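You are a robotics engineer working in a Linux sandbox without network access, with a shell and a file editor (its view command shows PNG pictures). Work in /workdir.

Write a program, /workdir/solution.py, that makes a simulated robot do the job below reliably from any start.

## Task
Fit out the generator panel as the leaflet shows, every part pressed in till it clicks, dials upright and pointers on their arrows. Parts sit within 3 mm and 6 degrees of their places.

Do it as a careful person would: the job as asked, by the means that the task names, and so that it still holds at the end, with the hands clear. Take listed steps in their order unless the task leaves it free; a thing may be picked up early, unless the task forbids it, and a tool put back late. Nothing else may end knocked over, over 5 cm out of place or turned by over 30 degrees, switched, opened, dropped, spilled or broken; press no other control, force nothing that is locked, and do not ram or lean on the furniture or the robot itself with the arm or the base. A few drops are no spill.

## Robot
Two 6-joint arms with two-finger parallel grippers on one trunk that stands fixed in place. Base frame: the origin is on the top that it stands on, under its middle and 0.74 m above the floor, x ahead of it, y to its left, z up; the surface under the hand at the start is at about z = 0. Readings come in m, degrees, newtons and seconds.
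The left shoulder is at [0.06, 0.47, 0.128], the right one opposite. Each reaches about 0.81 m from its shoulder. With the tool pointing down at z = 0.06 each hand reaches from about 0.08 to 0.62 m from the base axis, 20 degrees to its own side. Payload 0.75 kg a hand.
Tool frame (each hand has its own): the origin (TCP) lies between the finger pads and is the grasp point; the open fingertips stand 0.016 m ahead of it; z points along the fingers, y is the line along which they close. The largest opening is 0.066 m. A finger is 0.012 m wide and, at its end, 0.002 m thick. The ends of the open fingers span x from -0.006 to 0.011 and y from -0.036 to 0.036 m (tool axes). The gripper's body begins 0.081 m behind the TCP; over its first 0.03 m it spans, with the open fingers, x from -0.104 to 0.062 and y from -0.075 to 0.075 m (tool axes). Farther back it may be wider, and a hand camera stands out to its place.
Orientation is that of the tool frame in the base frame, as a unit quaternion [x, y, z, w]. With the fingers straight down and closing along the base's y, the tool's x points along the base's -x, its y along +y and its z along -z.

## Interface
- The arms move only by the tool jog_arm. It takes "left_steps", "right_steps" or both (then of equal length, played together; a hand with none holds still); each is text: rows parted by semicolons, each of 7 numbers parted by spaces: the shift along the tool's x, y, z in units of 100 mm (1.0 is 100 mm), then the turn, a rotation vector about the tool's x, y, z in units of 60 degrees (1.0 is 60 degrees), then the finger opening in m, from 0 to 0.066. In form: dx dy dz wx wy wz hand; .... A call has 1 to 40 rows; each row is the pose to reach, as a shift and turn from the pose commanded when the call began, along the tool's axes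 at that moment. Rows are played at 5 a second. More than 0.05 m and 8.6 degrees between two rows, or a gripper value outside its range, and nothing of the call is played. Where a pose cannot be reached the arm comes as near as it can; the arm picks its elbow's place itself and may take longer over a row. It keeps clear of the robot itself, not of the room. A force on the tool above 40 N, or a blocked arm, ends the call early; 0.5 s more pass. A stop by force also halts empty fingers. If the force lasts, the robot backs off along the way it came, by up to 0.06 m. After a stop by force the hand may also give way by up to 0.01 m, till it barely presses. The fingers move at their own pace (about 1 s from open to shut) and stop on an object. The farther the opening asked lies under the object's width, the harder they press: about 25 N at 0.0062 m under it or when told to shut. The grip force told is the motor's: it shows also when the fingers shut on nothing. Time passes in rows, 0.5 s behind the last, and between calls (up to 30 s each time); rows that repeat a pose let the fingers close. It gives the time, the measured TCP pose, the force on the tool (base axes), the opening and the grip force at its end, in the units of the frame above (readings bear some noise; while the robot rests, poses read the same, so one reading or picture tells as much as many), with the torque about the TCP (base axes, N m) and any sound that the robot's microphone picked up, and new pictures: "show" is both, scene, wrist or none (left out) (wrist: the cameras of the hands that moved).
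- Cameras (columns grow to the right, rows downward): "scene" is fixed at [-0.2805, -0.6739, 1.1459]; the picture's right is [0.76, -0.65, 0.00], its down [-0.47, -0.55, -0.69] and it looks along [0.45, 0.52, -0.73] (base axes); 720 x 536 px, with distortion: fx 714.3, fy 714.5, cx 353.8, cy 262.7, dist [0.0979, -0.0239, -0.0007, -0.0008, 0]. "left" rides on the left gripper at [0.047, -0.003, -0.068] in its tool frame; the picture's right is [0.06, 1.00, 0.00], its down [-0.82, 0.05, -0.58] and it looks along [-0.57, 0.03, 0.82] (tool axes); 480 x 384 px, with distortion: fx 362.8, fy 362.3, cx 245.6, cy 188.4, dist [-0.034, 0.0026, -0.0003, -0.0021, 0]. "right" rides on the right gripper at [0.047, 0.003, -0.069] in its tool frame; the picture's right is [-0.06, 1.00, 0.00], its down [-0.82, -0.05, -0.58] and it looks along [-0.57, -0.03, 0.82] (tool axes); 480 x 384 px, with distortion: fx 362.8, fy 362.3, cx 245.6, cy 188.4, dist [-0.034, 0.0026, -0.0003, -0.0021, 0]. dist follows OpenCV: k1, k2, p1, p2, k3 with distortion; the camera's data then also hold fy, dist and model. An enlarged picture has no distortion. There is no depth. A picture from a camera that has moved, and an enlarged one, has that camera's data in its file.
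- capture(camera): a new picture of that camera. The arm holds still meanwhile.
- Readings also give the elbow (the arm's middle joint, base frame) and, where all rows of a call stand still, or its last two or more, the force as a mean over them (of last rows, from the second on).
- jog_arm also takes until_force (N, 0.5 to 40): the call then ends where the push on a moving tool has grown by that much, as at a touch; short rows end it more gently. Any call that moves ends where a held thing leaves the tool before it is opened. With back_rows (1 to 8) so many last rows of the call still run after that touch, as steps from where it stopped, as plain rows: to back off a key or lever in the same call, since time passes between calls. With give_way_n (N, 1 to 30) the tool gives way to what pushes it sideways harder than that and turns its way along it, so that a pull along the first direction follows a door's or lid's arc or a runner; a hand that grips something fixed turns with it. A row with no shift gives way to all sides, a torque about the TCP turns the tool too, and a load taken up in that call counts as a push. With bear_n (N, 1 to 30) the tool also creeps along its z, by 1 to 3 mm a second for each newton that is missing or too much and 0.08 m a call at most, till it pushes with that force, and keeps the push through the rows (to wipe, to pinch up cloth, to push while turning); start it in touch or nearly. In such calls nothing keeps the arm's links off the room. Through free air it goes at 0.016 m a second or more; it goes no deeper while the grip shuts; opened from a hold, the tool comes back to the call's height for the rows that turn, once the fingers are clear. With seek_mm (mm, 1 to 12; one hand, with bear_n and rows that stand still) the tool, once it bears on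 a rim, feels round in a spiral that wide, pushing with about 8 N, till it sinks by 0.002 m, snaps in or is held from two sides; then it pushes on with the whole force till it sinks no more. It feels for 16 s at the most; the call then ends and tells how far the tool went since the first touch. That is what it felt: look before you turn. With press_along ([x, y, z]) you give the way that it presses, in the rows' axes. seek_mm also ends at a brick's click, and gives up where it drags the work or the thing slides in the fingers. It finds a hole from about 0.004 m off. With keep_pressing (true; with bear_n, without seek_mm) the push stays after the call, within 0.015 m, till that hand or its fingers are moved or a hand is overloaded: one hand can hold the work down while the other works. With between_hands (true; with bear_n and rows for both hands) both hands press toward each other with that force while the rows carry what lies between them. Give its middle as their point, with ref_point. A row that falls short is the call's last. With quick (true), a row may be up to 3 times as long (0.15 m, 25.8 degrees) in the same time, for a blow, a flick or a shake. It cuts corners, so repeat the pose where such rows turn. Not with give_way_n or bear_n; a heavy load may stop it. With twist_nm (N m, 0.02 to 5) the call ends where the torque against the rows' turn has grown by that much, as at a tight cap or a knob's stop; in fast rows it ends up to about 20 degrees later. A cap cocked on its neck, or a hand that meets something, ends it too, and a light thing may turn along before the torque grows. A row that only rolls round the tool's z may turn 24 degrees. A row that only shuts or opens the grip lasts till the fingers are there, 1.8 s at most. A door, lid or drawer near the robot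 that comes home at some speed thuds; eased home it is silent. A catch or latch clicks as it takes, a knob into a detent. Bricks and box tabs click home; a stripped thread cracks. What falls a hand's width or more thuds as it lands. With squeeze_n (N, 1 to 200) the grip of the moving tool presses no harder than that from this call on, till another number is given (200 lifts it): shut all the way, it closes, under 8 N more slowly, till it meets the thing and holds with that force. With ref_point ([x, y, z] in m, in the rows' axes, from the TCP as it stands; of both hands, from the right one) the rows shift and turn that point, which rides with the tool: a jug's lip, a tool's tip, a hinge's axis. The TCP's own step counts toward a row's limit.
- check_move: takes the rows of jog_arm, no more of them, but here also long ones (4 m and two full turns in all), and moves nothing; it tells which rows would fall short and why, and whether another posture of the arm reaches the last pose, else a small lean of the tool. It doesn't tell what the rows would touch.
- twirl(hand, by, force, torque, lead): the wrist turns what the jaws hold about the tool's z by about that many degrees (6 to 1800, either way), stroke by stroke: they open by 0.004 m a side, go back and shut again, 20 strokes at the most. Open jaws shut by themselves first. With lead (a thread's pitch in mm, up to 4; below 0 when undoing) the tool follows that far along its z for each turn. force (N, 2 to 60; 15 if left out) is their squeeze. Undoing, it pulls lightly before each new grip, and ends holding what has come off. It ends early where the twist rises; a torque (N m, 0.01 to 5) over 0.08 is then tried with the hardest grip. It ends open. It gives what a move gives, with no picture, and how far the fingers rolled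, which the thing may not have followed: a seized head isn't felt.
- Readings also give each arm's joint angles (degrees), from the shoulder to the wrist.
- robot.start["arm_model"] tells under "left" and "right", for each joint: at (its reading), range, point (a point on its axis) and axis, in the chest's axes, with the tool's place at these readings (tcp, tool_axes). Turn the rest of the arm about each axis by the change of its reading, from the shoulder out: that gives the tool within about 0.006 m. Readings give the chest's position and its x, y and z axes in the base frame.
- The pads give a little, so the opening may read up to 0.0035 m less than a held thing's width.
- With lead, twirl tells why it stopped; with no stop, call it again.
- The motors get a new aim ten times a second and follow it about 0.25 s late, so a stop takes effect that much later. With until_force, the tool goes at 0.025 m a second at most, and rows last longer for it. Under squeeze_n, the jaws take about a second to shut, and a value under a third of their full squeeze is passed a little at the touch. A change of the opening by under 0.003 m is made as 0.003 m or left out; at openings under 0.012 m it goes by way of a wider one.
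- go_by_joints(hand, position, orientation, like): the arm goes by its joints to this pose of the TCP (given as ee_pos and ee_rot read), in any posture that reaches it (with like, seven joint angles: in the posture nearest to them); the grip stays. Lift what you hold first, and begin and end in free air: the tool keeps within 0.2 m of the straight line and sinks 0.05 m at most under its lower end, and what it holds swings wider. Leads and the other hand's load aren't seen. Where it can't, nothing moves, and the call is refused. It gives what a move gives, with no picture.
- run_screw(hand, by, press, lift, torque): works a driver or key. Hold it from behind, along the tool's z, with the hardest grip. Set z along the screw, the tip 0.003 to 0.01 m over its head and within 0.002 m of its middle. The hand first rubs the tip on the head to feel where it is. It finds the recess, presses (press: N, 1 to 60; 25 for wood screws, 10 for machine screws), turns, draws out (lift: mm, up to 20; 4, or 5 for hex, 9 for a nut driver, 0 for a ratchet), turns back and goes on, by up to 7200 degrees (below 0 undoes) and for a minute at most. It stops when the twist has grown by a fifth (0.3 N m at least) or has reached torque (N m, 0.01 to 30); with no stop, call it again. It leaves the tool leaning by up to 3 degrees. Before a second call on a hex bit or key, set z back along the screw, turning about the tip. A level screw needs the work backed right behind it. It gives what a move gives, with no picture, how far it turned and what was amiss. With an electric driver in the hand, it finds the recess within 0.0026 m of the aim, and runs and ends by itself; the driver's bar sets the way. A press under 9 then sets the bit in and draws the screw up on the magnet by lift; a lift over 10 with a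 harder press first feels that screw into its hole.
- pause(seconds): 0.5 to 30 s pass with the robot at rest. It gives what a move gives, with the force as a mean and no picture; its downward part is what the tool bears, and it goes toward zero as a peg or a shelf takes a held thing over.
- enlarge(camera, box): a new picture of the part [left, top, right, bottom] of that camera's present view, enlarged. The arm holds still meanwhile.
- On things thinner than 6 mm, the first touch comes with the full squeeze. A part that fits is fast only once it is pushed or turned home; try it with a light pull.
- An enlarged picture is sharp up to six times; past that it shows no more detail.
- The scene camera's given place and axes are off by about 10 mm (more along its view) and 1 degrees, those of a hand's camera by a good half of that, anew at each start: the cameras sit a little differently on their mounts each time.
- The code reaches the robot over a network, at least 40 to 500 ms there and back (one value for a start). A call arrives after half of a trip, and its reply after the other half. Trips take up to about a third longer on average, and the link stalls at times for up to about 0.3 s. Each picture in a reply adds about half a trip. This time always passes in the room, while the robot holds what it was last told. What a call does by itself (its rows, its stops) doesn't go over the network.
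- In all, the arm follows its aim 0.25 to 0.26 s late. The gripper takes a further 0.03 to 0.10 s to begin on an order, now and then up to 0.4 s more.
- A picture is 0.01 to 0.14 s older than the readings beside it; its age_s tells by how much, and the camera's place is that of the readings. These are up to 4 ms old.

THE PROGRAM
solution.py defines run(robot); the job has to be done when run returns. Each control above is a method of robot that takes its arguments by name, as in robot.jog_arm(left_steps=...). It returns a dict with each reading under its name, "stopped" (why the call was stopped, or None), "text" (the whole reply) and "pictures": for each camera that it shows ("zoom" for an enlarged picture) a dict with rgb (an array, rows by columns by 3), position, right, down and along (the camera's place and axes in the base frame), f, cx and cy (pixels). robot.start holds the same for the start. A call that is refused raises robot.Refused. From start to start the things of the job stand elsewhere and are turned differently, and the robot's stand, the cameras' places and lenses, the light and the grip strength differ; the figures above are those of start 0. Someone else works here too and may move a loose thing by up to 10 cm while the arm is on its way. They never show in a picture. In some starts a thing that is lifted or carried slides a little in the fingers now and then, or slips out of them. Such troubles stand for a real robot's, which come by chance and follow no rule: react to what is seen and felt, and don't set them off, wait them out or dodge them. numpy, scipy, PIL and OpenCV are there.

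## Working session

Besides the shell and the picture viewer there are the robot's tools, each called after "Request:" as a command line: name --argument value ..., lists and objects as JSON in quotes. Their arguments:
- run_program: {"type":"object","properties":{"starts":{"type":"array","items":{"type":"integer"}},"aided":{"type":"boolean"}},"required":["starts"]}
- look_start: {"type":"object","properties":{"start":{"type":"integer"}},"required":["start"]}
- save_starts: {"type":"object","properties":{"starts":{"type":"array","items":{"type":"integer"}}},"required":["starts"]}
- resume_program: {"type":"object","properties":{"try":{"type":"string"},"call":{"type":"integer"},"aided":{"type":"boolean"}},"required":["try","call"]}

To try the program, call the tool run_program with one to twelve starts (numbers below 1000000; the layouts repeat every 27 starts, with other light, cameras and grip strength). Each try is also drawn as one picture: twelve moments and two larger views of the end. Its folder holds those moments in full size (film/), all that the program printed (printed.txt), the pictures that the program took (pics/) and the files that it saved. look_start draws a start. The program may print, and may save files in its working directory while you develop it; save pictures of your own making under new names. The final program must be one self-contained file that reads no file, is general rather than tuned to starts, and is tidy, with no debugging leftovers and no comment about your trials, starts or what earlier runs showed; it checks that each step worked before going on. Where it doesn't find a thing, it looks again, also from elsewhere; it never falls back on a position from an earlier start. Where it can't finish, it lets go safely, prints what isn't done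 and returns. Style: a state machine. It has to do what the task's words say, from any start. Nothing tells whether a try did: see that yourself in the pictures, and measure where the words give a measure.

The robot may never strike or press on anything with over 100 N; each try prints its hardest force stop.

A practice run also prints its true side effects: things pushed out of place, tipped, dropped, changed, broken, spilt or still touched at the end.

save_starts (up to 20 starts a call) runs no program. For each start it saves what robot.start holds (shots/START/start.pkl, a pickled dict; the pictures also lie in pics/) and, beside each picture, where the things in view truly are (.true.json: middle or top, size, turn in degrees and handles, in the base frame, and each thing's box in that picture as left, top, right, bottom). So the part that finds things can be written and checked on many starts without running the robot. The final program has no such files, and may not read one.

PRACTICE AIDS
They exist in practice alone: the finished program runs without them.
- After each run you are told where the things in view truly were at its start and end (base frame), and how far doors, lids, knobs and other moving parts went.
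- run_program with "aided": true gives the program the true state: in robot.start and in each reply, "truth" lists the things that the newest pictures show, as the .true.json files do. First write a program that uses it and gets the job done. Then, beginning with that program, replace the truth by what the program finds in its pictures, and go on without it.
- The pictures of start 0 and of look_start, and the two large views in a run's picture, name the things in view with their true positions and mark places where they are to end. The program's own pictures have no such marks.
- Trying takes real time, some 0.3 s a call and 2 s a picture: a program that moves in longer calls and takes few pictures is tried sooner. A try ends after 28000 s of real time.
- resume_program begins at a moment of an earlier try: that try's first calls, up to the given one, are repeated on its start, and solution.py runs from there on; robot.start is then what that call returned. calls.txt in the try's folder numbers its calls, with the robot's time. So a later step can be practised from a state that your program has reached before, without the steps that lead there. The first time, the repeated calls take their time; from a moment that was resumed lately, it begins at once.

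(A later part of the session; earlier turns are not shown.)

```bash
cd /workdir; cat src/g_plan.py src/h_scene.py
```

```text
from f_arm import *  # build: drop


# ------------------------------------------------------------------ planning

PINCH, TIP = np.array([3.7, 0, 11]) * MM, 5 * MM
FINGER_ROOM, TIGHT_ROOM = 16 * MM, 9 * MM
HEADINGS = np.arange(24) * 15 * DEG
LEAST_LEAN, MOST_LEAN, SOCKET_LEAN = -52, 45, 30
# By how many degrees the hand may be off square to a lying part: round its axis, and round UP.
OFF_SQUARE = np.array([*itertools.product((0, -8, 8, -15, 15, -23, 23, -30, 30), (0, -10, 10, -20, 20))])
UPRIGHT, LYING, INVERTED = range(3)
LEG_COST = 8

# One way to hold a part at rest: the hand's heading from the part's (an index to HEADINGS),
# its lean in degrees, and a key that is the same wherever the part sits so in the fingers.
Stance = collections.namedtuple('Stance', 'rest offset lean hold')
# Where a held part goes, with the hand's axes there: a spot on the table, or None for its socket.
Landing = collections.namedtuple('Landing', 'spot axis axes')
# One picking up and putting down: the arm, the tool's pose, the part's width between the
# fingers, how much wider they open, and the landing.
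Leg = collections.namedtuple('Leg', 'side grasp width spare landing')


def rest_of(pose):
    return UPRIGHT if pose[2, 2] > .8 else INVERTED if pose[2, 2] < -.8 else LYING


def stances(kind):
    """All ways to hold the part: by its sides, its axis at an angle to the fingers, or by its ends."""
    tilt = min(kind.lying, 90)
    for angle in range(-175, 181, 5):
        ways = [(LYING, 0, angle + tilt, 0), (LYING, 12, angle - tilt, 0)]
        for offset in range(0, 24, 6 if kind.solid.square else 1):
            ways += [(UPRIGHT, offset, angle, offset if kind.face else 0),
                     (INVERTED, offset, angle % 360 - 180, 0)]
        yield from (Stance(rest, offset, lean, (angle, spin)) for rest, offset, lean, spin in ways
                    if LEAST_LEAN <= lean <= MOST_LEAN)
    for offset, lean in itertools.product((6, 18), range(-45, 46, 9)):
        yield Stance(LYING, offset, lean, 'ends')


def width_of(kind, stance):
    return kind.solid.height if stance.hold == 'ends' else kind.width


def grasps(kind, stance, pose, axes):
    """Tool poses with these axes that pinch the part, with the fingertips clear of its ground.

    Also gives by how much they had to stay short for that.
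    """
    rise = np.abs(axes[..., 2, :])
    tips = rise @ (TIP, width_of(kind, stance) / 2 + 3 * MM, TIP) + 2 * MM
    pinch = kind.middle if stance.hold == 'ends' else kind.pinch
    if stance.rest == UPRIGHT and abs(stance.lean) <= SOCKET_LEAN:
        pinch = np.maximum(pinch, (tips.max() + MM - kind.seat) * UP)
    place = carry(pose, pinch)[0]
    short = np.maximum(carry(pose, kind.solid.rims[0])[:, 2].min() + tips - place[2], 0)
    back = UP - axes[..., 2, 1:2] * axes[..., 1]
    return frame(place + back * (short / back[..., 2])[..., None] - axes @ PINCH, axes), short


def awkwardness(room, arm, tools, opening):
    """The cost of working at these tool poses; infinite where the arm cannot."""
    joints, margins = arm.solve(tools)
    costs, able = np.full(margins.shape, np.inf), margins > DEG
    gaps = room.clearance(arm.side, joints[able], min(opening, WIDE_OPEN))
    bend = arm.solve(raised(tools[able], 40 * MM))[0][:, 2]
    costs[able] = (np.where(gaps > 1.5 * MM, 10 * np.exp(-gaps / (5 * MM)), np.inf)
                   + 4 * np.exp(-margins[able] / (4 * DEG)) + 3 * (1 + tools[able][:, 2, 2])
                   + 8 * np.exp((11 * DEG - bend) / (14 * DEG)))
    return costs


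class Planner:
    """Finds the cheapest chain of legs that ends with the part in its socket."""

    def __init__(self, arms, room, kind, panel, seat, spots, whim):
        self.arms, self.room, self.kind, self.spots, self.whim = arms, room, kind, spots, whim
        self.stances, self.tables = list(stances(kind)), {}
        self.onward = collections.defaultdict(lambda: (np.inf, None))
        last = [stance for stance in self.stances
                if stance.rest == UPRIGHT and abs(stance.lean) <= SOCKET_LEAN]
        tools = np.array([grasps(kind, stance, seat, self.axes(stance, bearing(seat[:3, 0])))[0]
                          for stance in last])
        looks_away = np.mean([~panel.covers(seat[:3, 3] - far * tools[:, :3, 0])
                              for far in (.04, .06, .08, .1)], 0)
        extras = 2 * looks_away + [(stance.lean / 12) ** 2 for stance in last] + whim(len(last))
        for side, arm in arms.items():
            costs = awkwardness(room, arm, raised(tools, 6 * MM), kind.width + TIGHT_ROOM)
            for stance, tool, cost in zip(last, tools, costs + extras):
                self.offer(side, stance, cost, Landing(None, UP, tool[:3, :3]))

    @staticmethod
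    def axes(stance, heading):
        """The hand's axes in this stance, for a part with this heading."""
        return tool_axes(heading + HEADINGS[stance.offset], stance.lean * DEG)

    def offer(self, side, stance, cost, landing):
        if cost < self.onward[side, stance.hold][0]:
            self.onward[side, stance.hold] = cost, landing

    def attitude(self, stance):
        return turn(1, (stance.rest == LYING) * self.kind.lying * DEG)

    def table(self, side, stance):
        """The costs of the stance at every spot, for every heading of the part."""
        key = side, stance.rest, stance.lean, stance.hold == 'ends'
        if key not in self.tables:
            pose = self.kind.resting(np.zeros(3), self.attitude(stance))
            tools = grasps(self.kind, stance, pose, tool_axes(HEADINGS, stance.lean * DEG))[0]
            tools[:, :2, 3] = -(tools[:, :3, :3] @ PINCH)[:, :2]
            self.tables[key] = self.whim(len(self.spots))[:, None] + awkwardness(
                self.room, self.arms[side], frame(self.spots)[:, None] @ tools,
                width_of(self.kind, stance) + FINGER_ROOM)
        return np.roll(self.tables[key], -stance.offset, 1)

    def add_a_stop(self, wanted):
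        """Allow one more setting down on the way to the socket, for the wanted holds."""
        ways = [(side, stance) for side in self.arms for stance in self.stances
                if stance.rest != INVERTED]
        resting = np.full((2, len(self.spots), len(HEADINGS)), np.inf)
        for side, stance in filter(lambda way: self.is_handy(way[1]), ways):
            onward = self.onward[side, stance.hold][0] + LEG_COST + 3 * (stance.hold == 'ends')
            if onward < np.inf:
                costs = self.table(side, stance) + onward
                resting[stance.rest] = np.minimum(resting[stance.rest], costs)
        for side, stance in ways:
            if (resting[stance.rest].min() < self.onward[side, stance.hold][0]
                    and (self.is_handy(stance) or (side, stance.hold) in wanted)):
                costs = self.table(side, stance) + resting[stance.rest]
                self.offer(side, stance, costs.min(), self.landing(stance, costs))

    @staticmethod
    def is_handy(stance):
        """Whether the stance is one of those that are weighed for every stop on the way."""
        angle = stance.lean if stance.hold == 'ends' else stance.hold[0]
        return angle % 15 == 0 or 35 <= abs(angle) <= 50 or 130 <= abs(angle) <= 145

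    def landing(self, stance, costs):
        spot, heading = np.unravel_index(costs.argmin(), costs.shape)
        axis = turn(2, HEADINGS[heading]) @ self.attitude(stance)[:, 2]
        return Landing(self.spots[spot], axis, self.axes(stance, HEADINGS[heading]))

    def starts(self, pose):
        """For each arm and hold that can take the part at this pose: the cost and the grasp."""
        kind, rest, options, best = self.kind, rest_of(pose), [], {}
        heading = bearing(pose[:3, 2] if rest == LYING else pose[:3, 0])
        for stance in (stance for stance in self.stances if stance.rest == rest):
            round_side = rest == LYING and stance.hold != 'ends' and not kind.solid.square
            rolls, skews = OFF_SQUARE[:None if round_side else 1].T
            spins = turn(2, skews * DEG) @ Rotation.from_rotvec(rolls[:, None] * DEG * pose[:3, 2]).as_matrix()
            tools, shorts = grasps(kind, stance, pose, spins @ self.axes(stance, heading))
            extras = np.abs(rolls) / 6 + np.abs(skews) / 2 + 6 * np.maximum(shorts / MM - 3, 0)
            options += [(stance.hold, tool, width_of(kind, stance), extra)
                        for tool, extra in zip(tools, extras)]
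        on_panel = carry(pose, kind.middle)[0, 2] > PANEL_TOP
        for side, width, spare in itertools.product(
                self.arms, {option[2] for option in options}, (FINGER_ROOM, TIGHT_ROOM)):
            holds, tools, _, extras = zip(*(option for option in options if option[2] == width))
            costs = (awkwardness(self.room, self.arms[side],
                                 raised(np.array(tools), 6 * MM * on_panel), width + spare)
                     + extras + self.whim(len(tools))
                     + 2 * (spare == TIGHT_ROOM) + 3 * (width != kind.width))
            for hold, tool, cost in zip(holds, tools, costs):
                if cost < best.get((side, hold), [np.inf])[0]:
                    best[side, hold] = cost, tool, width, spare
        return best

    def first_leg(self, pose):
        """The grasp for the part at this pose, and where to take it."""
        starts = self.starts(pose)
        if not starts:
            raise Trouble(f'the fingers cannot get at the {self.kind.name}')
        wanted = sorted(starts, key=lambda key: starts[key][0])[:6]
        for stops in range(5):
            key = min(starts, key=lambda key: starts[key][0] + self.onward[key][0])
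            (cost, *grasp), (onward, landing) = starts[key], self.onward[key]
            if cost + onward < (stops + 1) * (LEG_COST + 2) or not len(self.spots):
                break
            self.add_a_stop(wanted)
        if landing is None:
            raise Trouble(f'no way to bring the {self.kind.name} to its place')
        return Leg(key[0], *grasp, landing)

    def refuge(self, side, tool, hold):
        """The nearest landing on the table for a part that is held in whatever way."""
        angle, options = np.arctan2(hold[0, 2], -hold[2, 2]), []
        for stance in self.stances:
            by_ends = stance.hold == 'ends'
            askew = 0 if by_ends else abs(wrapped(stance.hold[0] * DEG - angle)) / DEG
            if stance.rest != INVERTED and by_ends == (abs(hold[1, 2]) > .7) and askew < 20:
                costs = self.table(side, stance) + 20 * length(self.spots - tool[:3, 3])[:, None]
                options.append((costs.min(initial=np.inf) + askew, stance, costs))
        cost, stance, costs = min(options, key=lambda option: option[0], default=(np.inf,) * 3)
        if cost == np.inf:
            raise Trouble(f'no free spot for the {self.kind.name}')
        return self.landing(stance, costs)
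from g_plan import *  # build: drop


# ------------------------------------------------------- knowing the work top

PANEL_AREA = np.array([.3, .14, PANEL_TOP])


class Bench:
    """The two arms and all that their cameras have found. One arm is out, the other parked."""

    def __init__(self, robot):
        self.arms = {side: Arm(robot, side) for side in SHOULDER}
        self.arm, self.dice = self.arms['right'], np.random.default_rng(0)
        self.panel, self.clutter = Panel(), Clutter()
        self.loose, self.sightings, self.on_table = [kind for kind, _ in KIT], [], []

    @property
    def clicks(self):
        return sum(arm.clicks for arm in self.arms.values())

    def parts(self):
        """Where the loose parts most likely are."""
        return share_out(self.sightings, self.loose)

    def forget(self, part):
        self.sightings = [other for other in self.sightings if not other.overlaps(part)]

    def room(self, without=None):
        heights = self.clutter.heights()
        if self.panel.pose is not None:
            for points in [carry(self.panel.pose, self.panel.corners)] + self.panel.bodies():
                stamp(heights, points)
        parts = self.parts()
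        strays = [stray for stray in self.sightings if not any(stray.overlaps(part, 15 * MM) for part in parts)]
        for part in parts + strays:
            if not (without and part.overlaps(without)):
                stamp(heights, part.outline)
        return Room(heights)

    def free_spots(self, room, kind):
        """Places with room for the part, between things that are known to stand on the table."""
        known = [shoulder[:2] for shoulder in SHOULDER.values()] + self.on_table
        hull = cv2.convexHull(np.float32(known))
        spots = PLACES[::12, ::12].reshape(-1, 3).astype(float)
        spots = spots[room.gap(spots) > kind.solid.radius + 22 * MM]
        return spots[[cv2.pointPolygonTest(hull, spot[:2].tolist(), True) > .02 for spot in spots]]

    def go(self, room, joints):
        self.arm.follow(route(room, self.arm, joints)[1:])

    def park(self, room):
        home = frame(SHOULDER[self.arm.side] + (.2, 0, .11), tool_axes(0.))
        self.go(room, joints_for(self.arm.side, home))

    def use(self, room, side):
        if side != self.arm.side:
            self.park(room)
            self.arm = self.arms[side]

    def views(self, room, targets, distances, leans, sides=SHOULDER):
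        """Pictures of the targets, each from another direction than those before."""
        options = [(side, joints, camera) for side in sides for distance in distances
                   for joints, camera in zip(*self.arms[side].viewpoints(
                       room, targets, distance, leans, self.dice.random()))]
        if not options:
            return
        sides, joints, cameras = map(np.array, zip(*options))
        toward = unit(cameras[:, :3, 3] - np.mean(targets, 0))
        sight = room.gap(np.mean(targets, 0) + np.c_[[.035, .05, .07, .1]] * toward[:, None]).min(1)
        costs = np.abs(np.arccos(toward[:, 2]) / DEG - 20) / 6 + 8 * np.exp(-sight / (12 * MM))
        while True:
            efforts = np.where(sides == self.arm.side, self.arm.effort(joints), 8)
            best = np.argmin(costs + efforts)
            self.use(room, str(sides[best]))
            if not len(self.arm.load):
                self.arm.grip = WIDE_OPEN
            self.go(room, joints[best])
            costs = costs + 20 * np.exp(-length(toward - toward[best]) / .3)
            yield self.arm.look()

    def find_panel(self):
        """Look over the middle of the table till the panel is found."""
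        room, targets = self.room(), PANEL_AREA + lattice(np.full(2, .05), .05).reshape(-1, 3)
        for view in itertools.islice(self.views(room, targets, (.4,), (15, 25, 35), ['left']), 5):
            pose = match_panel(view, self.panel, frame(PANEL_AREA), .22, np.arange(0, 360, 5) * DEG)
            pose, _, share = view.fit(self.panel, pose, doubt((20, 20, 15), (3, 3, 5)), (10, 7, 5, 4, 3, 2, 2))
            log('overview', share, pose[:3, 3] / MM)  # dev
            if share > .6:
                self.panel.pose = frame(view.meet(view.project(pose[:3, 3]), PANEL_TOP),
                                        turn(2, bearing(pose[:3, 0])))
                return
        raise Trouble('the panel was not found')

    def relocate_panel(self):
        """Look whether the panel has been moved, and if so where to."""
        panel, targets = self.panel, [self.panel.pose[:3, 3]]
        views = self.views(self.room(), targets, (.26, .32), (0, 15, 30), [self.arm.side])
        for view in itertools.islice(views, 4):
            self.arm.hide_load(view)
            pose = match_panel(view, panel, panel.pose, .13, np.arange(-45, 46, 3) * DEG)
            pose, _, share = view.fit(panel, pose, doubt((15, 15, 3), (1, 1, 3)), WIDE_SEARCH)
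            log('relocate', 'share %.2f' % share, change_to(pose, panel.pose) / doubt(1, 1))  # dev
            if share > .6:
                pose = frame(view.meet(view.project(pose[:3, 3]), PANEL_TOP),
                             turn(2, bearing(pose[:3, 0])))
                if length(carry(pose, panel.corners) - carry(panel.pose, panel.corners)).max() > 3 * MM:
                    panel.pose = pose
                return
        raise Trouble('the panel was not found again')

    def calibrate(self, side, records):
        """Learn the arm's errors, and the table's colour, from views of the panel."""
        room, arm, used, colours = self.room(), self.arms[side], [], []
        self.use(room, side)
        targets = carry(self.panel.pose, lattice(np.array([.07, .03]), .035).reshape(-1, 3)[::2])
        around = PLACES[::4, ::4].reshape(-1, 3)
        around = around[self.panel.covers(around, .09) & ~self.panel.covers(around, .04)]
        for _ in range(10):
            joints, cameras = map(np.concatenate, zip(*(
                arm.viewpoints(room, targets, distance, (-15, 0, 15, 30))
                for distance in ((.2, .24, .29) if used else (.27, .32)))))
            novelty = np.min([length((joints - other) * (2, 1.5, 1, 1.5, 1, .5)) for other in used] or [0], 0)
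            used.append(joints[np.argmax(3 * novelty - (3 if used else 15) * cameras[:, 2, 2] - arm.effort(joints) / 2)])
            self.go(room, used[-1])
            view = arm.look()
            pose = match_panel(view, self.panel, self.panel.pose, .07, np.arange(-6, 7, 2) * DEG)
            pose, information, share = view.fit(self.panel, pose, doubt(15, 3), WIDE_SEARCH)
            log('calibrate', side, 'share %.2f' % share, change_to(pose, self.panel.pose) / doubt(1, 1))  # dev
            if share > .6:
                spread = inverse(information) + np.diag(doubt(.3, .15) ** 2)
                records.append((side, arm.read, inverse(view.pose) @ pose, np.linalg.cholesky(inverse(spread)).T))
                self.panel.pose = calibrate(self.arms, records, self.panel.pose)
                pixels = view.project(around)
                colours.append(sample(view.rgb, pixels[view.sees(pixels)]))
            if len(colours) == 6:
                arm.table = np.median(np.vstack(colours), 0)
                return
        raise Trouble(f'the {side} hand did not get enough clear views of the panel')

    def is_credible(self, part):
        """On the panel a sighting has to be sure, and clear of what is known to stand there."""
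        place = carry(inverse(self.panel.pose), part.middle)[0]
        belongs = any(kind is part.kind and length(place[:2] / MM - at) < 10 for kind, at in KIT)
        known = self.panel.fitted if belongs else self.panel.standing
        return (all(length(place[:2] - pose[:2, 3]) > 10 * MM for _, pose in known)
                and (place[2] < 0 or part.score > SURE))

    def study(self, view, expected=()):
        """Take in the parts and the bare table that the view shows."""
        finder = Finder(view, self.arm.table, self.panel)
        found = finder.find(dict.fromkeys(self.loose), [*self.sightings, *expected])
        found = [part for part in found if self.is_credible(part)]
        for old in self.sightings:
            again = max((new.score for new in found if new.kind is old.kind and new.overlaps(old)), default=0)
            old.score *= 0 if again > .75 * old.score else 1 if again else finder.doubt_of(old)
        self.sightings = best_of(found + [old for old in self.sightings if old.score > LIKELY])
        bare = finder.bare * (1 - view.hull(self.panel.box()))
        margin = disc(2 * int(9 * MM * view.focal / view.eye[2]) + 1)
        for part in set(found) & set(self.parts()):
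            bare |= cv2.dilate(view.hull(part.outline), margin)
        self.clutter.carve(view, bare, finder.likeness[..., PAINT_NUMBER['white']] > 100)
        self.clutter.upper_bound[self.panel.covers(PLACES, 22 * MM)] = 0
        log('study', self.arm.side, [(p.kind.name, round(float(p.score), 2), round(float(p.pose[2, 2]), 1)) for p in found if p in self.parts()])  # dev
        return found, bare

    def table_spots(self):
        """Places all over the table, as far as the arms reach."""
        spots = PLACES[56:330:12, 160:540:12].reshape(-1, 3).astype(float)
        near = np.min([length((spots - at)[:, :2]) for at in SHOULDER.values()], 0) < .67
        return spots[near & (mounts()[cells(spots)] == 0) & ~self.panel.covers(spots, 10 * MM)]

    def sweeps(self, centre):
        """Sweeps of ever wider circles round the place, on the table and on the panel."""
        top = carry(self.panel.pose, lattice(PANEL_HALF - 15 * MM, .03).reshape(-1, 3))
        spots = np.vstack([self.table_spots(), top])
        away = np.zeros(len(spots)) if centre is None else length((spots - centre)[:, :2])
        for inner, outer in ((0, .13), (.13, .28), (.28, np.inf)):
            ring = spots[(away >= inner) & (away < outer)]
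            if len(ring):
                yield from self.sweep(ring, 1)

    def sweep(self, spots, least):
        """Study view after view till fewer than `least` of the spots remain to be had in one.

        A spot is done once it has shown as bare, or has been in view from two directions.
        """
        room, options, spots = self.room(), [], spots.astype(np.float32)
        targets = PLACES[70:340:28, 170:540:28].reshape(-1, 3) + (*self.dice.uniform(-.03, .03, 2), 0)
        targets = targets[length(targets[:, None] - spots).min(1) < .1]
        for side, arm in self.arms.items():
            joints, cameras = arm.viewpoints(room, targets, .3, (-15, 0, 18, 35), self.dice.random())
            options += [(side, *option, arm.would_see(option[1], spots)) for option in zip(joints, cameras)]
        sides, joints, cameras, covered = map(np.array, zip(*options))
        needs = np.ones(len(spots))
        while True:
            gains = covered @ needs
            efforts = np.where(sides == self.arm.side, self.arm.effort(joints), 10)
            best = np.argmax(gains * (gains >= least) / (efforts + 4))
            if gains[best] < least:
                return
            self.use(room, str(sides[best]))
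            self.arm.grip = WIDE_OPEN
            self.go(room, joints[best])
            view = self.arm.look()
            bare = self.study(view)[1]
            done = covered[best].copy()
            needs[done] = np.maximum(needs[done] - .5, 0) * (sample(bare, view.project(spots[done])) == 0)
            covered[np.ix_(length(cameras[:, :3, 3] - view.eye) < .12, done)] = False
            covered[best] = False
            yield
```

```bash
cd /workdir; cat src/d_parts.py
```

```text
from c_view import *  # build: drop


# --------------------------------------------------------------------- parts

class Face:
    """The marks on a part's top that tell which way it points, drawn so far from its middle."""

    def __init__(self, paint, half):
        self.cell = half * MM / 36
        fine = paint(lattice(np.full(2, 36 * self.cell), self.cell / 3) / MM)
        self.sketch = cv2.GaussianBlur(fine.astype(np.float32), (0, 0), 2.5)[::3, ::3].copy()

    def read(self, view, top, span, steps):
        """The angle by which the marks are turned from this pose, and how plainly they show."""
        pose = top
        for reach, step in steps:
            pose, likeness = match(view, self.sketch, self.cell, pose, span,
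                                   np.arange(-reach, reach + step / 2, step) * DEG)
        return bearing(pose[:3, 0] @ top[:3, :3]), likeness


def dial(radius, green_to, red_from):
    """A dial whose scale has this radius in mm; its green and red arcs part at these degrees."""
    def paint(places):
        away = places[..., :2] / radius + (0, .15)
        out, angle = length(away), (bearing(away) / DEG + 90) % 360 - 90
        tick = 200 - 220 / 6 * np.clip(np.round((200 - angle) * 6 / 220), 0, 6)
        colours = np.full(places.shape, PAINTS['white'])
        colours[(out > .87) & (out < .985) & (angle < 90) & (angle > green_to)] = PAINTS['green']
        colours[(out > .87) & (out < .985) & (angle < red_from) & (angle > -20)] = PAINTS['red']
        lines = (out * np.abs(angle - tick) * DEG < .024) & (out < 1) & ((out > .77) | (tick == 200))
        colours[lines | (out < .146)] = PAINTS['black']
        return colours
    return Face(paint, 16)


def pointer(body, stripe):
    def paint(places):
        marked = (np.abs(places[..., :1]) < 1.2) & (places[..., 1:2] > 0)
        return np.where(marked, PAINTS[stripe], PAINTS[body])
    return Face(paint, 8.5)


class Kind:
    """A kind of part. Its z axis points out of the panel, its y axis up a dial or along a pointer.

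    In mm: `pinch` is the height at which it is held; `mouth` and `seat` are the heights of its
    foot over the panel as it enters and when it is home. `tilts` are the degrees at which it
    can rest, the usual one first, and `face` is given where it has to point the right way.
    """

    def __init__(self, name, solid, pinch, mouth, seat, tilts, face=None):
        self.name, self.solid, self.face = name, solid, face
        self.pinch, self.mouth, self.seat = np.array([0, 0, pinch * MM]), mouth * MM, seat * MM
        self.tilts, self.lying = np.array(tilts) * DEG, sorted(tilts)[1]
        self.middle = np.array([0, 0, solid.height / 2])
        self.width = 2 * np.interp(pinch * MM + np.arange(-4, 5) * MM, solid.z, solid.r).max()
        self.attitudes = np.array([turn(2, azimuth) @ turn(1, tilt) for tilt in self.tilts
                                   for azimuth in self.azimuths(tilt)])

    def azimuths(self, tilt):
        """The turns on the table that tell apart how the part looks at this tilt."""
        if 0 < tilt < np.pi:
            return np.arange(0, 360, 20) * DEG
        return np.arange(0, 90, 10 if self.solid.square else 90) * DEG

    def odds(self, poses):
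        """A discount on poses in which the part is not at its usual tilt."""
        rise = poses[..., 2, 2]
        return np.select([np.abs(rise - np.cos(self.tilts[0])) < .1, rise > .99], [1, .9], .65)

    def oriented(self, view, pose, steps=((180, 12), (8, 2))):
        """The pose turned as the part's face shows it, and how plainly that shows."""
        angle, likeness = self.face.read(view, pose @ frame(2 * self.middle), 1.2 * MM, steps)
        return pose @ frame(axes=turn(2, self.squared(angle))), likeness

    def squared(self, angle):
        """The nearest turn about its axis that leaves the part's shape as it is."""
        return np.round(angle / (np.pi / 2)) * np.pi / 2 if self.solid.square else angle

    def resting(self, place, axes):
        """Poses with these axes that have the middle over the place and the lowest point on it."""
        lowest = (self.solid.rims[0] @ axes[..., 2, :, None]).min((-1, -2))
        return frame(place - axes @ self.middle * (1, 1, 0) - lowest[..., None] * UP, axes)


def lens(paint):
    solid = Solid((0, 14.1, paint), (18.5, 14.1, paint), (26.2, 12.5, paint), (29, 0, paint))
    return Kind(f'{paint} lens', solid, 14, 10, .5, (0, 90, 170))


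def button(paint):
    solid = Solid((0, 10.85, paint), (19.7, 10.85, paint), (19.7, 14.5, 'steel'), (24.2, 14.5, 'steel'),
                  (24.2, 13.5, 'steel'), (32.1, 13.5, paint), (33, 0, paint))
    return Kind(f'{paint} button', solid, 27.5, 0, -20, (83, 0, 180))


def knob(paint, stripe):
    solid = Solid(*((z, r, paint) for z, r in ((0, 14.5), (1.5, 14.5), (1.5, 12.1), (16.9, 12.1),
                                               (18.2, 11.1), (18.2, 0))))
    return Kind(f'{paint} knob', solid, 11, 15, 1.8, (0, 97, 180), pointer(paint, stripe))


METER = Kind('speed meter', Solid(
    (0, 21.9, 'black'), (28.3, 21.9, 'black'), (28.3, 23.8, 'black'), (38.5, 23.8, 'black'),
    (39.3, 20.6, 'black'), (39.3, 0, 'white'), square=True), 35.5, 0, -28, (0, 86, 180), dial(16.4, 22, 15))
GAUGE = Kind('oil gauge', Solid(
    (0, 22.6, 'steel'), (27.7, 22.6, 'steel'), (27.7, 26, 'steel'), (38.2, 26, 'steel'),
    (39.1, 22.2, 'steel'), (39.1, 0, 'white')), 35, 0, -28, (0, 83, 180), dial(17.8, 38, 30))
BUZZER = Kind('buzzer', Solid(
    (0, 11, 'black'), (19.4, 11, 'black'), (19.4, 15, 'black'), (31.5, 15, 'black'),
    *((33.2, r, 'steel') for r in (11.8, 9.95, 7.75, 5.9, 3.7, 0))), 27.5, 0, -20, (0, 85, 180))
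MUSHROOM = Kind('mushroom button', Solid(
    (0, 10.9, 'black'), (19.9, 10.9, 'black'), (19.9, 14.4, 'black'), (32.7, 14.4, 'black'),
    (32.7, 19.9, 'red'), (42.8, 19.9, 'red'), (48, 0, 'red')), 36, 0, -20, (0, 75, 170))
BULB = Kind('bulb', Solid(
    (0, 5.5, 'steel'), (1, 6.3, 'steel'), (11.75, 6.5, 'steel'), (22.25, 6.5, 'white'), (23.65, 4.1, 'white'),
    (24, 0, 'yellow')), 18.5, 10, 0, (90, 0, 180))

# The leaflet's steps in their order: each part with its place on the panel, in mm.
KIT = [*zip((METER, GAUGE, BUZZER, MUSHROOM), (hole[:2] for hole in HOLES)),
       *((BULB, (x, LAMP_ROW)) for x in COLUMNS),
       *zip(map(lens, ('white', 'green', 'orange', 'red')), ((x, LAMP_ROW) for x in COLUMNS)),
       *zip(map(button, ('blue', 'green', 'red', 'yellow')), (hole[:2] for hole in HOLES[4:])),
       *zip((knob('black', 'white'), knob('grey', 'red')), SHAFTS)]


# ------------------------------------------------------------- finding parts

# How far a paint may differ: in its tint, and in the logarithm of its brightness down and up.
LEEWAY = {'table': (.05, .4, .25), 'shade': (.05, .25, .3), 'panel': (.06, .35, .25),
          'black': (.15, 9, .5), 'grey': (.08, .35, .3), 'steel': (.15, .7, 9),
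          'white': (.09, .22, 9)}
BRIGHT_LEEWAY = (.13, .7, .45)
LIKELY, SURE = .2, .3


@functools.cache
def paint_table():
    """How much every colour, in steps of 4, looks like each paint."""
    def split(colours):
        top = colours.max(-1, keepdims=True) + 10
        return (colours + 10) / top, np.log(top[..., 0])

    tints, levels = split(np.moveaxis(np.mgrid[2:256:4, 2:256:4, 2:256:4], 0, -1).astype(np.float32))
    likeness = []
    for paint, colour in PAINTS.items():
        (tint, level), (off, down, up) = split(np.array(colour)), LEEWAY.get(paint, BRIGHT_LEEWAY)
        misfit = ((length(tints - tint) / off) ** 2
                  + ((levels - level) / np.where(levels < level, down, up)) ** 2)
        likeness.append((255 * np.exp(-misfit / 2)).astype(np.uint8))
    return np.stack(likeness, -1)


class Sighting:
    """A part at rest somewhere, and how well a picture bore that out (0 to 1)."""

    def __init__(self, kind, pose, score):
        self.kind, self.pose, self.score = kind, pose, score
        self.middle = carry(pose, kind.middle)[0]
        self.outline = carry(pose, kind.solid.rims[0])

    def overlaps(self, other, margin=0.):
        return length(self.middle - other.middle) < .46 * (self.kind.width + other.kind.width) + margin

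    def agrees_with(self, other):
        return (self.kind is other.kind and length(self.middle - other.middle) < 8 * MM
                and self.pose[:3, 2] @ other.pose[:3, 2] > np.cos(30 * DEG))


class Finder:
    """Finds parts in one view; `table` is the table's colour as that camera shows it."""

    def __init__(self, view, table, panel):
        self.view, self.panel = view, panel
        self.colours = view.rgb * np.float32(PAINTS['table'] / table)
        blurred = cv2.GaussianBlur(self.colours, (0, 0), 1.2)
        slope = np.hypot(cv2.Sobel(blurred, -1, 1, 0), cv2.Sobel(blurred, -1, 0, 1)).max(2) / 8
        lit, shaded, top = (self.liken(blurred)[..., PAINT_NUMBER[paint]] > 40
                            for paint in ('table', 'shade', 'panel'))
        on_panel = view.hull(carry(panel.pose, panel.corners))
        lit, smooth = np.where(on_panel, top, lit), (slope < 2.2) * view.clear
        plain = opened(smooth * lit, 7) | opened(smooth * (lit | (shaded > on_panel)), 15)
        patches = cv2.connectedComponents(plain, connectivity=4)[1]
        sizes = np.bincount(patches.ravel(), lit.ravel())
        self.bare = plain * (sizes > (45 * MM * view.focal / view.eye[2]) ** 2)[patches]
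        self.ground = (lit | top * cv2.dilate(view.hull(panel.box()), disc(9))
                       | shaded * cv2.dilate(self.bare, disc(9))).astype(np.float32)
        self.likeness = self.liken(self.colours)
        self.likeness[self.bare > 0] //= 3
        for points in [carry(panel.pose, rim) for rim in panel.rims] + panel.bodies():
            self.likeness[view.hull(points) > 0] //= 2

    @staticmethod
    def liken(colours):
        return paint_table()[tuple(np.moveaxis(np.clip(colours // 4, 0, 63).astype(int), -1, 0))]

    def skin(self, kind, poses):
        """The patches of the part at these poses, and the area of each that shows."""
        toward = (self.view.eye - carry(poses, kind.middle)) @ poses[..., :3, :3]
        return carry(poses, kind.solid.skin[0]), kind.solid.areas[(toward[..., 0, :] @ OUTLOOKS.T).argmax(-1)]

    def paint_score(self, kind, poses):
        """How well each paint that should show does show."""
        points, areas = self.skin(kind, poses)
        pixels, paints = self.view.project(points), kind.solid.skin[2]
        seen = areas * self.view.sees(pixels)
        column, row = np.moveaxis(np.clip(pixels + .5, 0, np.array(self.ground.shape[::-1]) - 1).astype(int), -1, 0)
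        members = paints[:, None] == np.unique(paints)
        totals = seen @ members + 1e-12
        means = (seen * self.likeness[row, column, paints] / 255) @ members / totals
        weights = totals ** .7 / (totals ** .7).sum(-1, keepdims=True)
        return ((means + .03) ** weights).prod(-1) * np.minimum(1, seen.sum(-1) / areas.sum(-1) + .2) ** 2

    def free_share(self, pixels):
        """The share of bare table or panel at these pixels."""
        seen = self.view.sees(pixels)
        return sample(self.ground, pixels)[seen].sum() / (seen.sum() + 1)

    def score(self, kind, pose):
        """The product of how well the paints, the edges and the surroundings bear the part out."""
        _, pixels, normals = self.view.trace(kind.solid, pose)
        hull = cv2.convexHull(self.view.project(carry(pose, kind.solid.rims[0])).astype(np.float32))[:, 0]
        outer = np.array([cv2.pointPolygonTest(hull, pixel, True) < 1 for pixel in pixels.tolist()])
        if outer.sum() < 8:
            return 0.
        edges = np.average(self.view.agreement(pixels, normals), weights=1 + 2 * outer)
        halo = pixels[outer] + unit(pixels[outer] - hull.mean(0)) * (
            3 * MM * self.view.focal / length(pose[:3, 3] - self.view.eye))
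        in_view = min(1, self.view.sees(hull).mean() + .15)
        return (np.sqrt(self.paint_score(kind, pose)) * edges * (.2 + .8 * self.free_share(halo))
                * in_view * kind.odds(pose))

    def is_reversed(self, kind, pose):
        """Whether this is a bulb that lies the other way round, which its outline does not tell.

        Of its ends only the glass one is yellow, and from the side the glass is the paler half.
        """
        toward = unit((self.view.eye - carry(pose, kind.middle)[0]) @ pose[:3, :3])
        end_on = abs(toward[2]) > .6
        if end_on:
            points = 2 * MM * circle(8) + 2 * kind.middle * (toward[2] > 0)
        else:
            flank = turn(2, bearing(toward) + np.arange(-60, 61, 10) * DEG)[..., 0]
            heights = np.add.outer((2.5, 14), np.linspace(0, 7, 6)) * MM
            points = heights[..., None, None] * UP + kind.solid.radius * flank
        pixels = self.view.project(carry(pose, points))
        if kind is not BULB or not self.view.sees(pixels).all():
            return False
        colours = sample(self.colours, pixels) / PAINTS['table']
        if end_on:
            red, _, blue = np.median(colours, 0)
            return (red > 1.35 * blue) != (toward[2] > 0)
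        base, glass = np.quantile(colours.mean(-1), .25, (1, 2))
        return glass < base

    def settle(self, kind, pose):
        """Slide and turn the part on its ground till it lies where the picture shows it."""
        turns = kind.solid.square or abs(pose[2, 2]) < .999
        pivot = carry(pose, kind.pinch)[0]
        swung = frame(pivot, turn(2, np.arange(-30, 31, 5) * DEG if turns else [0])) @ frame(-pivot) @ pose
        reach = int(np.clip(4.5 * MM * self.view.focal / length(pivot - self.view.eye), 4, 11))
        _, pose, shift = self.view.best_shift(kind.solid, swung, reach)
        pose = frame(self.view.meet(self.view.project(pivot) + shift, pivot[2]) - pivot) @ pose
        pose = self.view.fit(kind.solid, pose, doubt((4, 4, .5), (.01, .01, 4 if turns else .01)), (2, 2, 2))[0]
        if self.is_reversed(kind, pose):
            pose = pose @ frame(2 * kind.middle, turn(0, np.pi))
        score = self.score(kind, pose)
        if kind.face and pose[2, 2] > .99 and score > LIKELY:
            pose, likeness = kind.oriented(self.view, pose)
            score *= min(1, .3 + likeness)
        return Sighting(kind, pose, score)

    def blobs(self):
        """Patches of one paint, or of anything but table: the paint's numbers, middle and area."""
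        masks = [(list(PAINT_NUMBER.values()), self.bare == 0)]
        masks += [([PAINT_NUMBER[paint]], self.likeness[..., PAINT_NUMBER[paint]] > 90)
                  for paint in ('black', 'white', 'red', 'orange', 'yellow', 'green', 'blue')]
        bridge = 2 * int(5 * MM * self.view.focal / self.view.eye[2]) + 1
        for paints, mask in masks:
            mask = cv2.morphologyEx(opened(mask * self.view.clear, 3), cv2.MORPH_CLOSE, disc(bridge))
            for contour in cv2.findContours(mask, cv2.RETR_LIST, cv2.CHAIN_APPROX_SIMPLE)[0]:
                moments = cv2.moments(contour)
                if moments['m00'] > 25 and cv2.contourArea(contour, True) < 0:
                    yield paints, np.array([moments['m10'], moments['m01']]) / moments['m00'], moments['m00']

    def guesses(self, kind, paints, pixel, area, ground):
        """Poses at which the part's patches of these paints would make the blob, with their scores."""
        poses = kind.resting(self.view.meet(pixel, ground + kind.middle[2]) * (1, 1, 0) + ground * UP, kind.attitudes)
        points, areas = self.skin(kind, poses)
        areas = areas * np.isin(kind.solid.skin[2], paints) + 1e-12
        middles = np.einsum('np,npk->nk', areas, points) / areas.sum(1)[:, None]
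        poses = frame(self.view.meet(pixel, middles[:, 2:]) - middles) @ poses
        ratio = np.maximum(areas.sum(1) / area, area / areas.sum(1))
        scores = self.paint_score(kind, poses) / np.sqrt(ratio) * np.sqrt(kind.odds(poses))
        return zip(scores, itertools.repeat(kind), poses)

    def find(self, kinds, expected=()):
        """Sightings of these kinds, on the table or on the panel; rivals for one thing included."""
        found = [self.settle(part.kind, part.pose) for part in expected
                 if part.kind in kinds and self.view.sees(self.view.project(part.middle))]
        for paints, pixel, size in self.blobs():
            ground = PANEL_TOP * self.panel.covers(self.view.meet(pixel, PANEL_TOP + 10 * MM))
            scale = length(self.view.meet(pixel, ground + 15 * MM) - self.view.eye) / self.view.focal
            area = size * scale ** 2 / length(self.view.rays(pixel)) ** 3
            ring = pixel + circle(24)[:, :2] * (np.sqrt(area / np.pi) + 12 * MM) / scale
            if not (6 * MM) ** 2 < area < (80 * MM) ** 2 or self.free_share(ring) < .3:
                continue
            guesses = [guess for kind in kinds if np.isin(kind.solid.skin[2], paints).any()
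                       for guess in self.guesses(kind, paints, pixel, area, ground)]
            tried = []
            for score, kind, pose in sorted(guesses, key=lambda guess: -guess[0]):
                if score < .25 or len(tried) == 5:
                    break
                if not any(kind is other and pose[:3, 2] @ axis > .8 for other, axis in tried):
                    tried.append((kind, pose[:3, 2]))
                    found.append(self.settle(kind, pose))
        found = best_of(sighting for sighting in found if sighting.score > LIKELY)
        return [part for rank, part in enumerate(found) if not any(
            self.hidden(part, better.outline) and not better.overlaps(part) for better in found[:rank])]

    def hidden(self, part, points):
        """Whether the part's middle shows within the convex body round the points."""
        return sample(self.view.hull(points), self.view.project(part.middle)) > 0

    def doubt_of(self, part):
        """The factor by which to lower the score of an earlier sighting that was not repeated."""
        pixels = self.view.project(part.outline)
        if sample(self.bare, pixels, cv2.BORDER_CONSTANT).mean() > .8:
            return 0
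        in_view = self.view.sees(pixels).all() and unit(self.view.eye - part.middle)[2] > .8
        return .8 if in_view and not self.hidden(part, self.panel.box()) else 1


def best_of(sightings):
    """The best sighting of each kind at each place."""
    kept = []
    for sighting in sorted(sightings, key=lambda sighting: -sighting.score):
        if not any(other.kind is sighting.kind and other.overlaps(sighting) for other in kept):
            kept.append(sighting)
    return kept


def share_out(sightings, kinds):
    """The sightings that together best account for these parts, with one part to a thing."""
    things = []
    for sighting in sorted(sightings, key=lambda sighting: -sighting.score):
        rivals = next((rivals for rivals in things if rivals[0].overlaps(sighting)), None)
        if rivals is None:
            things.append(rivals := [])
        rivals.append(sighting)
    table = [[next((rival for rival in rivals if rival.kind is kind), None) for rivals in things]
             for kind in kinds]
    gains = np.array([[entry.score ** 2 if entry else 0 for entry in row] for row in table])
    pairs = zip(*linear_sum_assignment(gains.reshape(len(kinds), len(things)), maximize=True))
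    return [table[row][column] for row, column in pairs if table[row][column]]
```

```bash
cd /workdir; cat src/e_room.py; cat dev/build.py
```

```text
from d_parts import *  # build: drop


# ---------------------------------------------------------------------- room

CELL = 2.5 * MM
CORNER = np.array([-.16, -.72])
PLACES = np.stack(np.broadcast_arrays(CORNER[0] + CELL * np.arange(400)[:, None],
                                      CORNER[1] + CELL * np.arange(600), 0.), -1).astype(np.float32)
LEVELS = np.r_[0:156:4, 156:420:12] * MM
FARTHEST = 70 * MM
CLUTTER_TOP = 80 * MM
BOARDS_FROM, BOARD_SLOPE, BOARD_TOP = .46, 1.95, .275

# Balls that make up the hand: x, y, z in the tool frame and radius, in mm. A finger's lie along
# its edges, at several distances from its tip, with y from its pad. The body's include a margin.
FINGER_BALLS = np.array([
    (3.7 + across * (4 + widening * back), 1 + thickening * back, 16 - back, 1.2 + .06 * back)
    for back in (1, 8, 16, 25, 34, 43, 53, 65) for across, widening, thickening in (
        (-1, .31, .14), (1, .31, .14), (-1, .14, .38), (0, 0, .38), (1, .14, .38))]) * MM
BODY_BALLS = np.array(
    [(x, y, z, 7) for x, z in ((-12, -74), (21, -74), (29, -91)) for y in range(-72, 73, 16)]
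    + [(-12, y, -95, 7) for y in (-73, 73)]
    + [(x, y, z, 7) for x, z in ((-102, -95), (-114, -116), (-76, -106), (-76, -130))
       for y in (-19, 19)]
    + [(51, 0, -76, 14), (-15, 0, -115, 36), (-6, 0, -160, 42), (0, 0, -200, 46)]) * MM
FOREARM_RADIUS = 45 * MM
NO_LOAD = np.zeros((0, 4))


@functools.cache
def mounts():
    """The heights of the robot's own feet and post."""
    heights = np.where(length(PLACES[..., :2]) < 52 * MM, .05, 0)
    heights[length(PLACES[..., :2]) < 36 * MM] = LEVELS[-1]
    for shoulder in SHOULDER.values():
        away = PLACES[..., :2] - shoulder[:2]
        heights[(away[..., 0] < 0) & (np.abs(away[..., 1]) < .055)] = .08
        heights[length(away) < .105] = .156
    return heights


def cells(points):
    """The map's row and column at each point."""
    index = ((points[..., :2] - CORNER) / CELL + .5).astype(int)
    return tuple(np.clip(index[..., k], 0, PLACES.shape[k] - 1) for k in (0, 1))


def stamp(heights, points):
    """Raise the map under the convex body round these points to its top."""
    mask = np.zeros(heights.shape, np.uint8)
    cv2.fillConvexPoly(mask, cv2.convexHull(np.stack(cells(points)[::-1], -1).astype(np.int32)), 1)
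    np.maximum(heights, mask * points[:, 2].max(), out=heights)


class Clutter:
    """The heights of the things that are not the job's, carved out by the sight of bare table."""

    def __init__(self):
        self.upper_bound = np.full(PLACES.shape[:2], CLUTTER_TOP, np.float32)
        self.seen, self.paper = np.zeros((2, *PLACES.shape[:2]), bool)

    def carve(self, view, bare, white):
        def mapped(mask, level):
            grid = np.c_[(0, CELL, 0), (CELL, 0, 0), np.r_[CORNER, level] - view.eye]
            return cv2.warpPerspective(np.uint8(mask), camera @ grid, PLACES.shape[1::-1],
                                       flags=cv2.INTER_NEAREST | cv2.WARP_INVERSE_MAP) > 0

        camera = np.c_[np.eye(3, 2) * view.focal, np.r_[view.centre, 1]] @ view.pose[:3, :3].T
        self.seen |= mapped(view.clear, 0)
        self.paper |= mapped(white * view.clear, 0)
        for level in np.arange(0, CLUTTER_TOP, 8 * MM):
            free = mapped(bare, level)
            self.upper_bound[free] = np.minimum(self.upper_bound[free], level)

    def heights(self):
        """The map of heights. What is large, at the back and white or unseen is a leaning leaflet."""
        taken = np.uint8(self.upper_bound > 0)
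        paper = cv2.morphologyEx(taken * (self.paper | ~self.seen), cv2.MORPH_CLOSE, np.ones((31, 31)))
        boards = opened(taken * cv2.dilate(paper, disc(7)), (13, 25))
        behind = np.maximum.accumulate(boards * (PLACES[..., 0] > BOARDS_FROM), axis=0).cumsum(0) * CELL
        things = self.upper_bound * opened(taken * (behind == 0), 3)
        heights = np.maximum(things, np.minimum(behind * BOARD_SLOPE, BOARD_TOP))
        return np.maximum(cv2.dilate(heights, disc(3)), mounts())


class Room:
    """Tells how far places and arms are from what stands on the table."""

    def __init__(self, heights):
        flat = [cv2.distanceTransform(np.uint8(heights < level + .5 * MM), cv2.DIST_L2, 5)
                for level in LEVELS]
        flat = [np.clip((layer - .5) * np.float32(CELL), 0, FARTHEST) ** 2 for layer in flat]
        self.gaps = np.empty((len(LEVELS),) + heights.shape, np.uint8)
        for k, level in enumerate(LEVELS):
            nearest = flat[k].copy()
            for under in range(k):
                rise = np.float32(level - LEVELS[under + 1])
                if rise < FARTHEST:
                    np.minimum(nearest, flat[under] + rise ** 2, out=nearest)
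            self.gaps[k] = np.sqrt(nearest) / MM + .5

    def gap(self, points):
        level = np.interp(points[..., 2], LEVELS[:-1], np.arange(len(LEVELS) - 1))
        under, cell = level.astype(int), cells(points)
        low, high = self.gaps[(under, *cell)], self.gaps[(under + 1, *cell)]
        return (low + (level - under) * (high - low)) * MM

    def clearance(self, side, joints, opening, load=NO_LOAD):
        """How near the arm, with a load of balls in its hand, comes to anything."""
        tool, elbow, wrist = links(side, joints)
        finger = FINGER_BALLS + (0, opening / 2, 0, 0)
        balls = np.vstack([BODY_BALLS, finger, finger * (1, -1, 1, 1), load])
        centres = carry(tool, balls[:, :3])
        nearest = (self.gap(centres) - balls[:, 3]).min(-1)
        table = (centres[..., :len(BODY_BALLS), 2] - BODY_BALLS[:, 3]).min(-1)
        forearm = wrist[..., None, :] + np.c_[[.2, .4, .6]] * (elbow - wrist)[..., None, :]
        return np.min([nearest, table, self.gap(forearm).min(-1) - FOREARM_RADIUS], 0)


def densely(path, step=1.5 * DEG):
    """The path through joint space, filled in."""
    pieces = [np.linspace(a, b, 2 + int(np.abs(b - a).max() / step))[1:]
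              for a, b in zip(path, path[1:])]
    return np.vstack([path[0]] + pieces)


def aloft(arm, joints, height, reach):
    """The nearest posture with the tool at least that high and at most that far out."""
    tool = links(arm.side, joints)[0]
    tool[2, 3] = max(tool[2, 3], height)
    out = (tool[:3, 3] - SHOULDER[arm.side]) * (1, 1, 0)
    ins = max(0, length(out) - reach) + np.arange(0, .15, .01)
    options, margins = arm.solve(frame(-ins[:, None] * unit(out)) @ tool)
    usable = (margins > 0) & (np.abs(options - joints).max(1) < 80 * DEG)
    return options[usable.argmax()] if usable.any() else joints


def route(room, arm, goal):
    """A short way through joint space that keeps clear of everything."""
    side, start, opening = arm.side, arm.joints, max(arm.grip, arm.opening)
    ways = [[start, goal]] + [
        [start, aloft(arm, start, height, reach), aloft(arm, goal, height, reach), goal]
        for reach in (.6, .42, .3) for height in (.09, .12, .16, .21, .27)]
    best = -np.inf, None
    for way in ways:
        path = densely(way)
        gaps = room.clearance(side, path, opening, arm.load)
        tips = links(side, path)[0][:, :3, 3]
        wanted = np.minimum.reduce([np.full(len(path), 25 * MM)] + [
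            gaps[end] - 3 * MM + .12 * length(tips - tips[end]) for end in (0, -1)])
        shortfall = min((gaps - wanted).min(), tips[:, 2].min() - tips[[0, -1], 2].min() + .01)
        if shortfall >= 0:
            return way
        if shortfall > best[0] and gaps.min() >= min(gaps[0], gaps[-1], 8 * MM) - 2 * MM:
            best = shortfall, way
    if best[1] is None:
        raise Trouble(f'no free way for the {side} arm')
    return best[1]
# build.py -> final file; build.py "dict(steps=3,resume=('runs/..',n))" -> with harness
import sys,glob
dev=len(sys.argv)>1
s=''.join(''.join(l for l in open(f) if '# build: drop' not in l and (dev or not l.rstrip().endswith('# dev'))) for f in sorted(glob.glob('/workdir/src/*.py')))
if dev:
    s+=open('/workdir/dev/harness.py').read(); open('/workdir/dev/sol.py','w').write(s); s+='_OPT.update(%r)\n'%eval(sys.argv[1])
open('/workdir/solution.py','w').write(s); compile(s,'solution.py','exec'); print(len(s.splitlines()),'lines')
```

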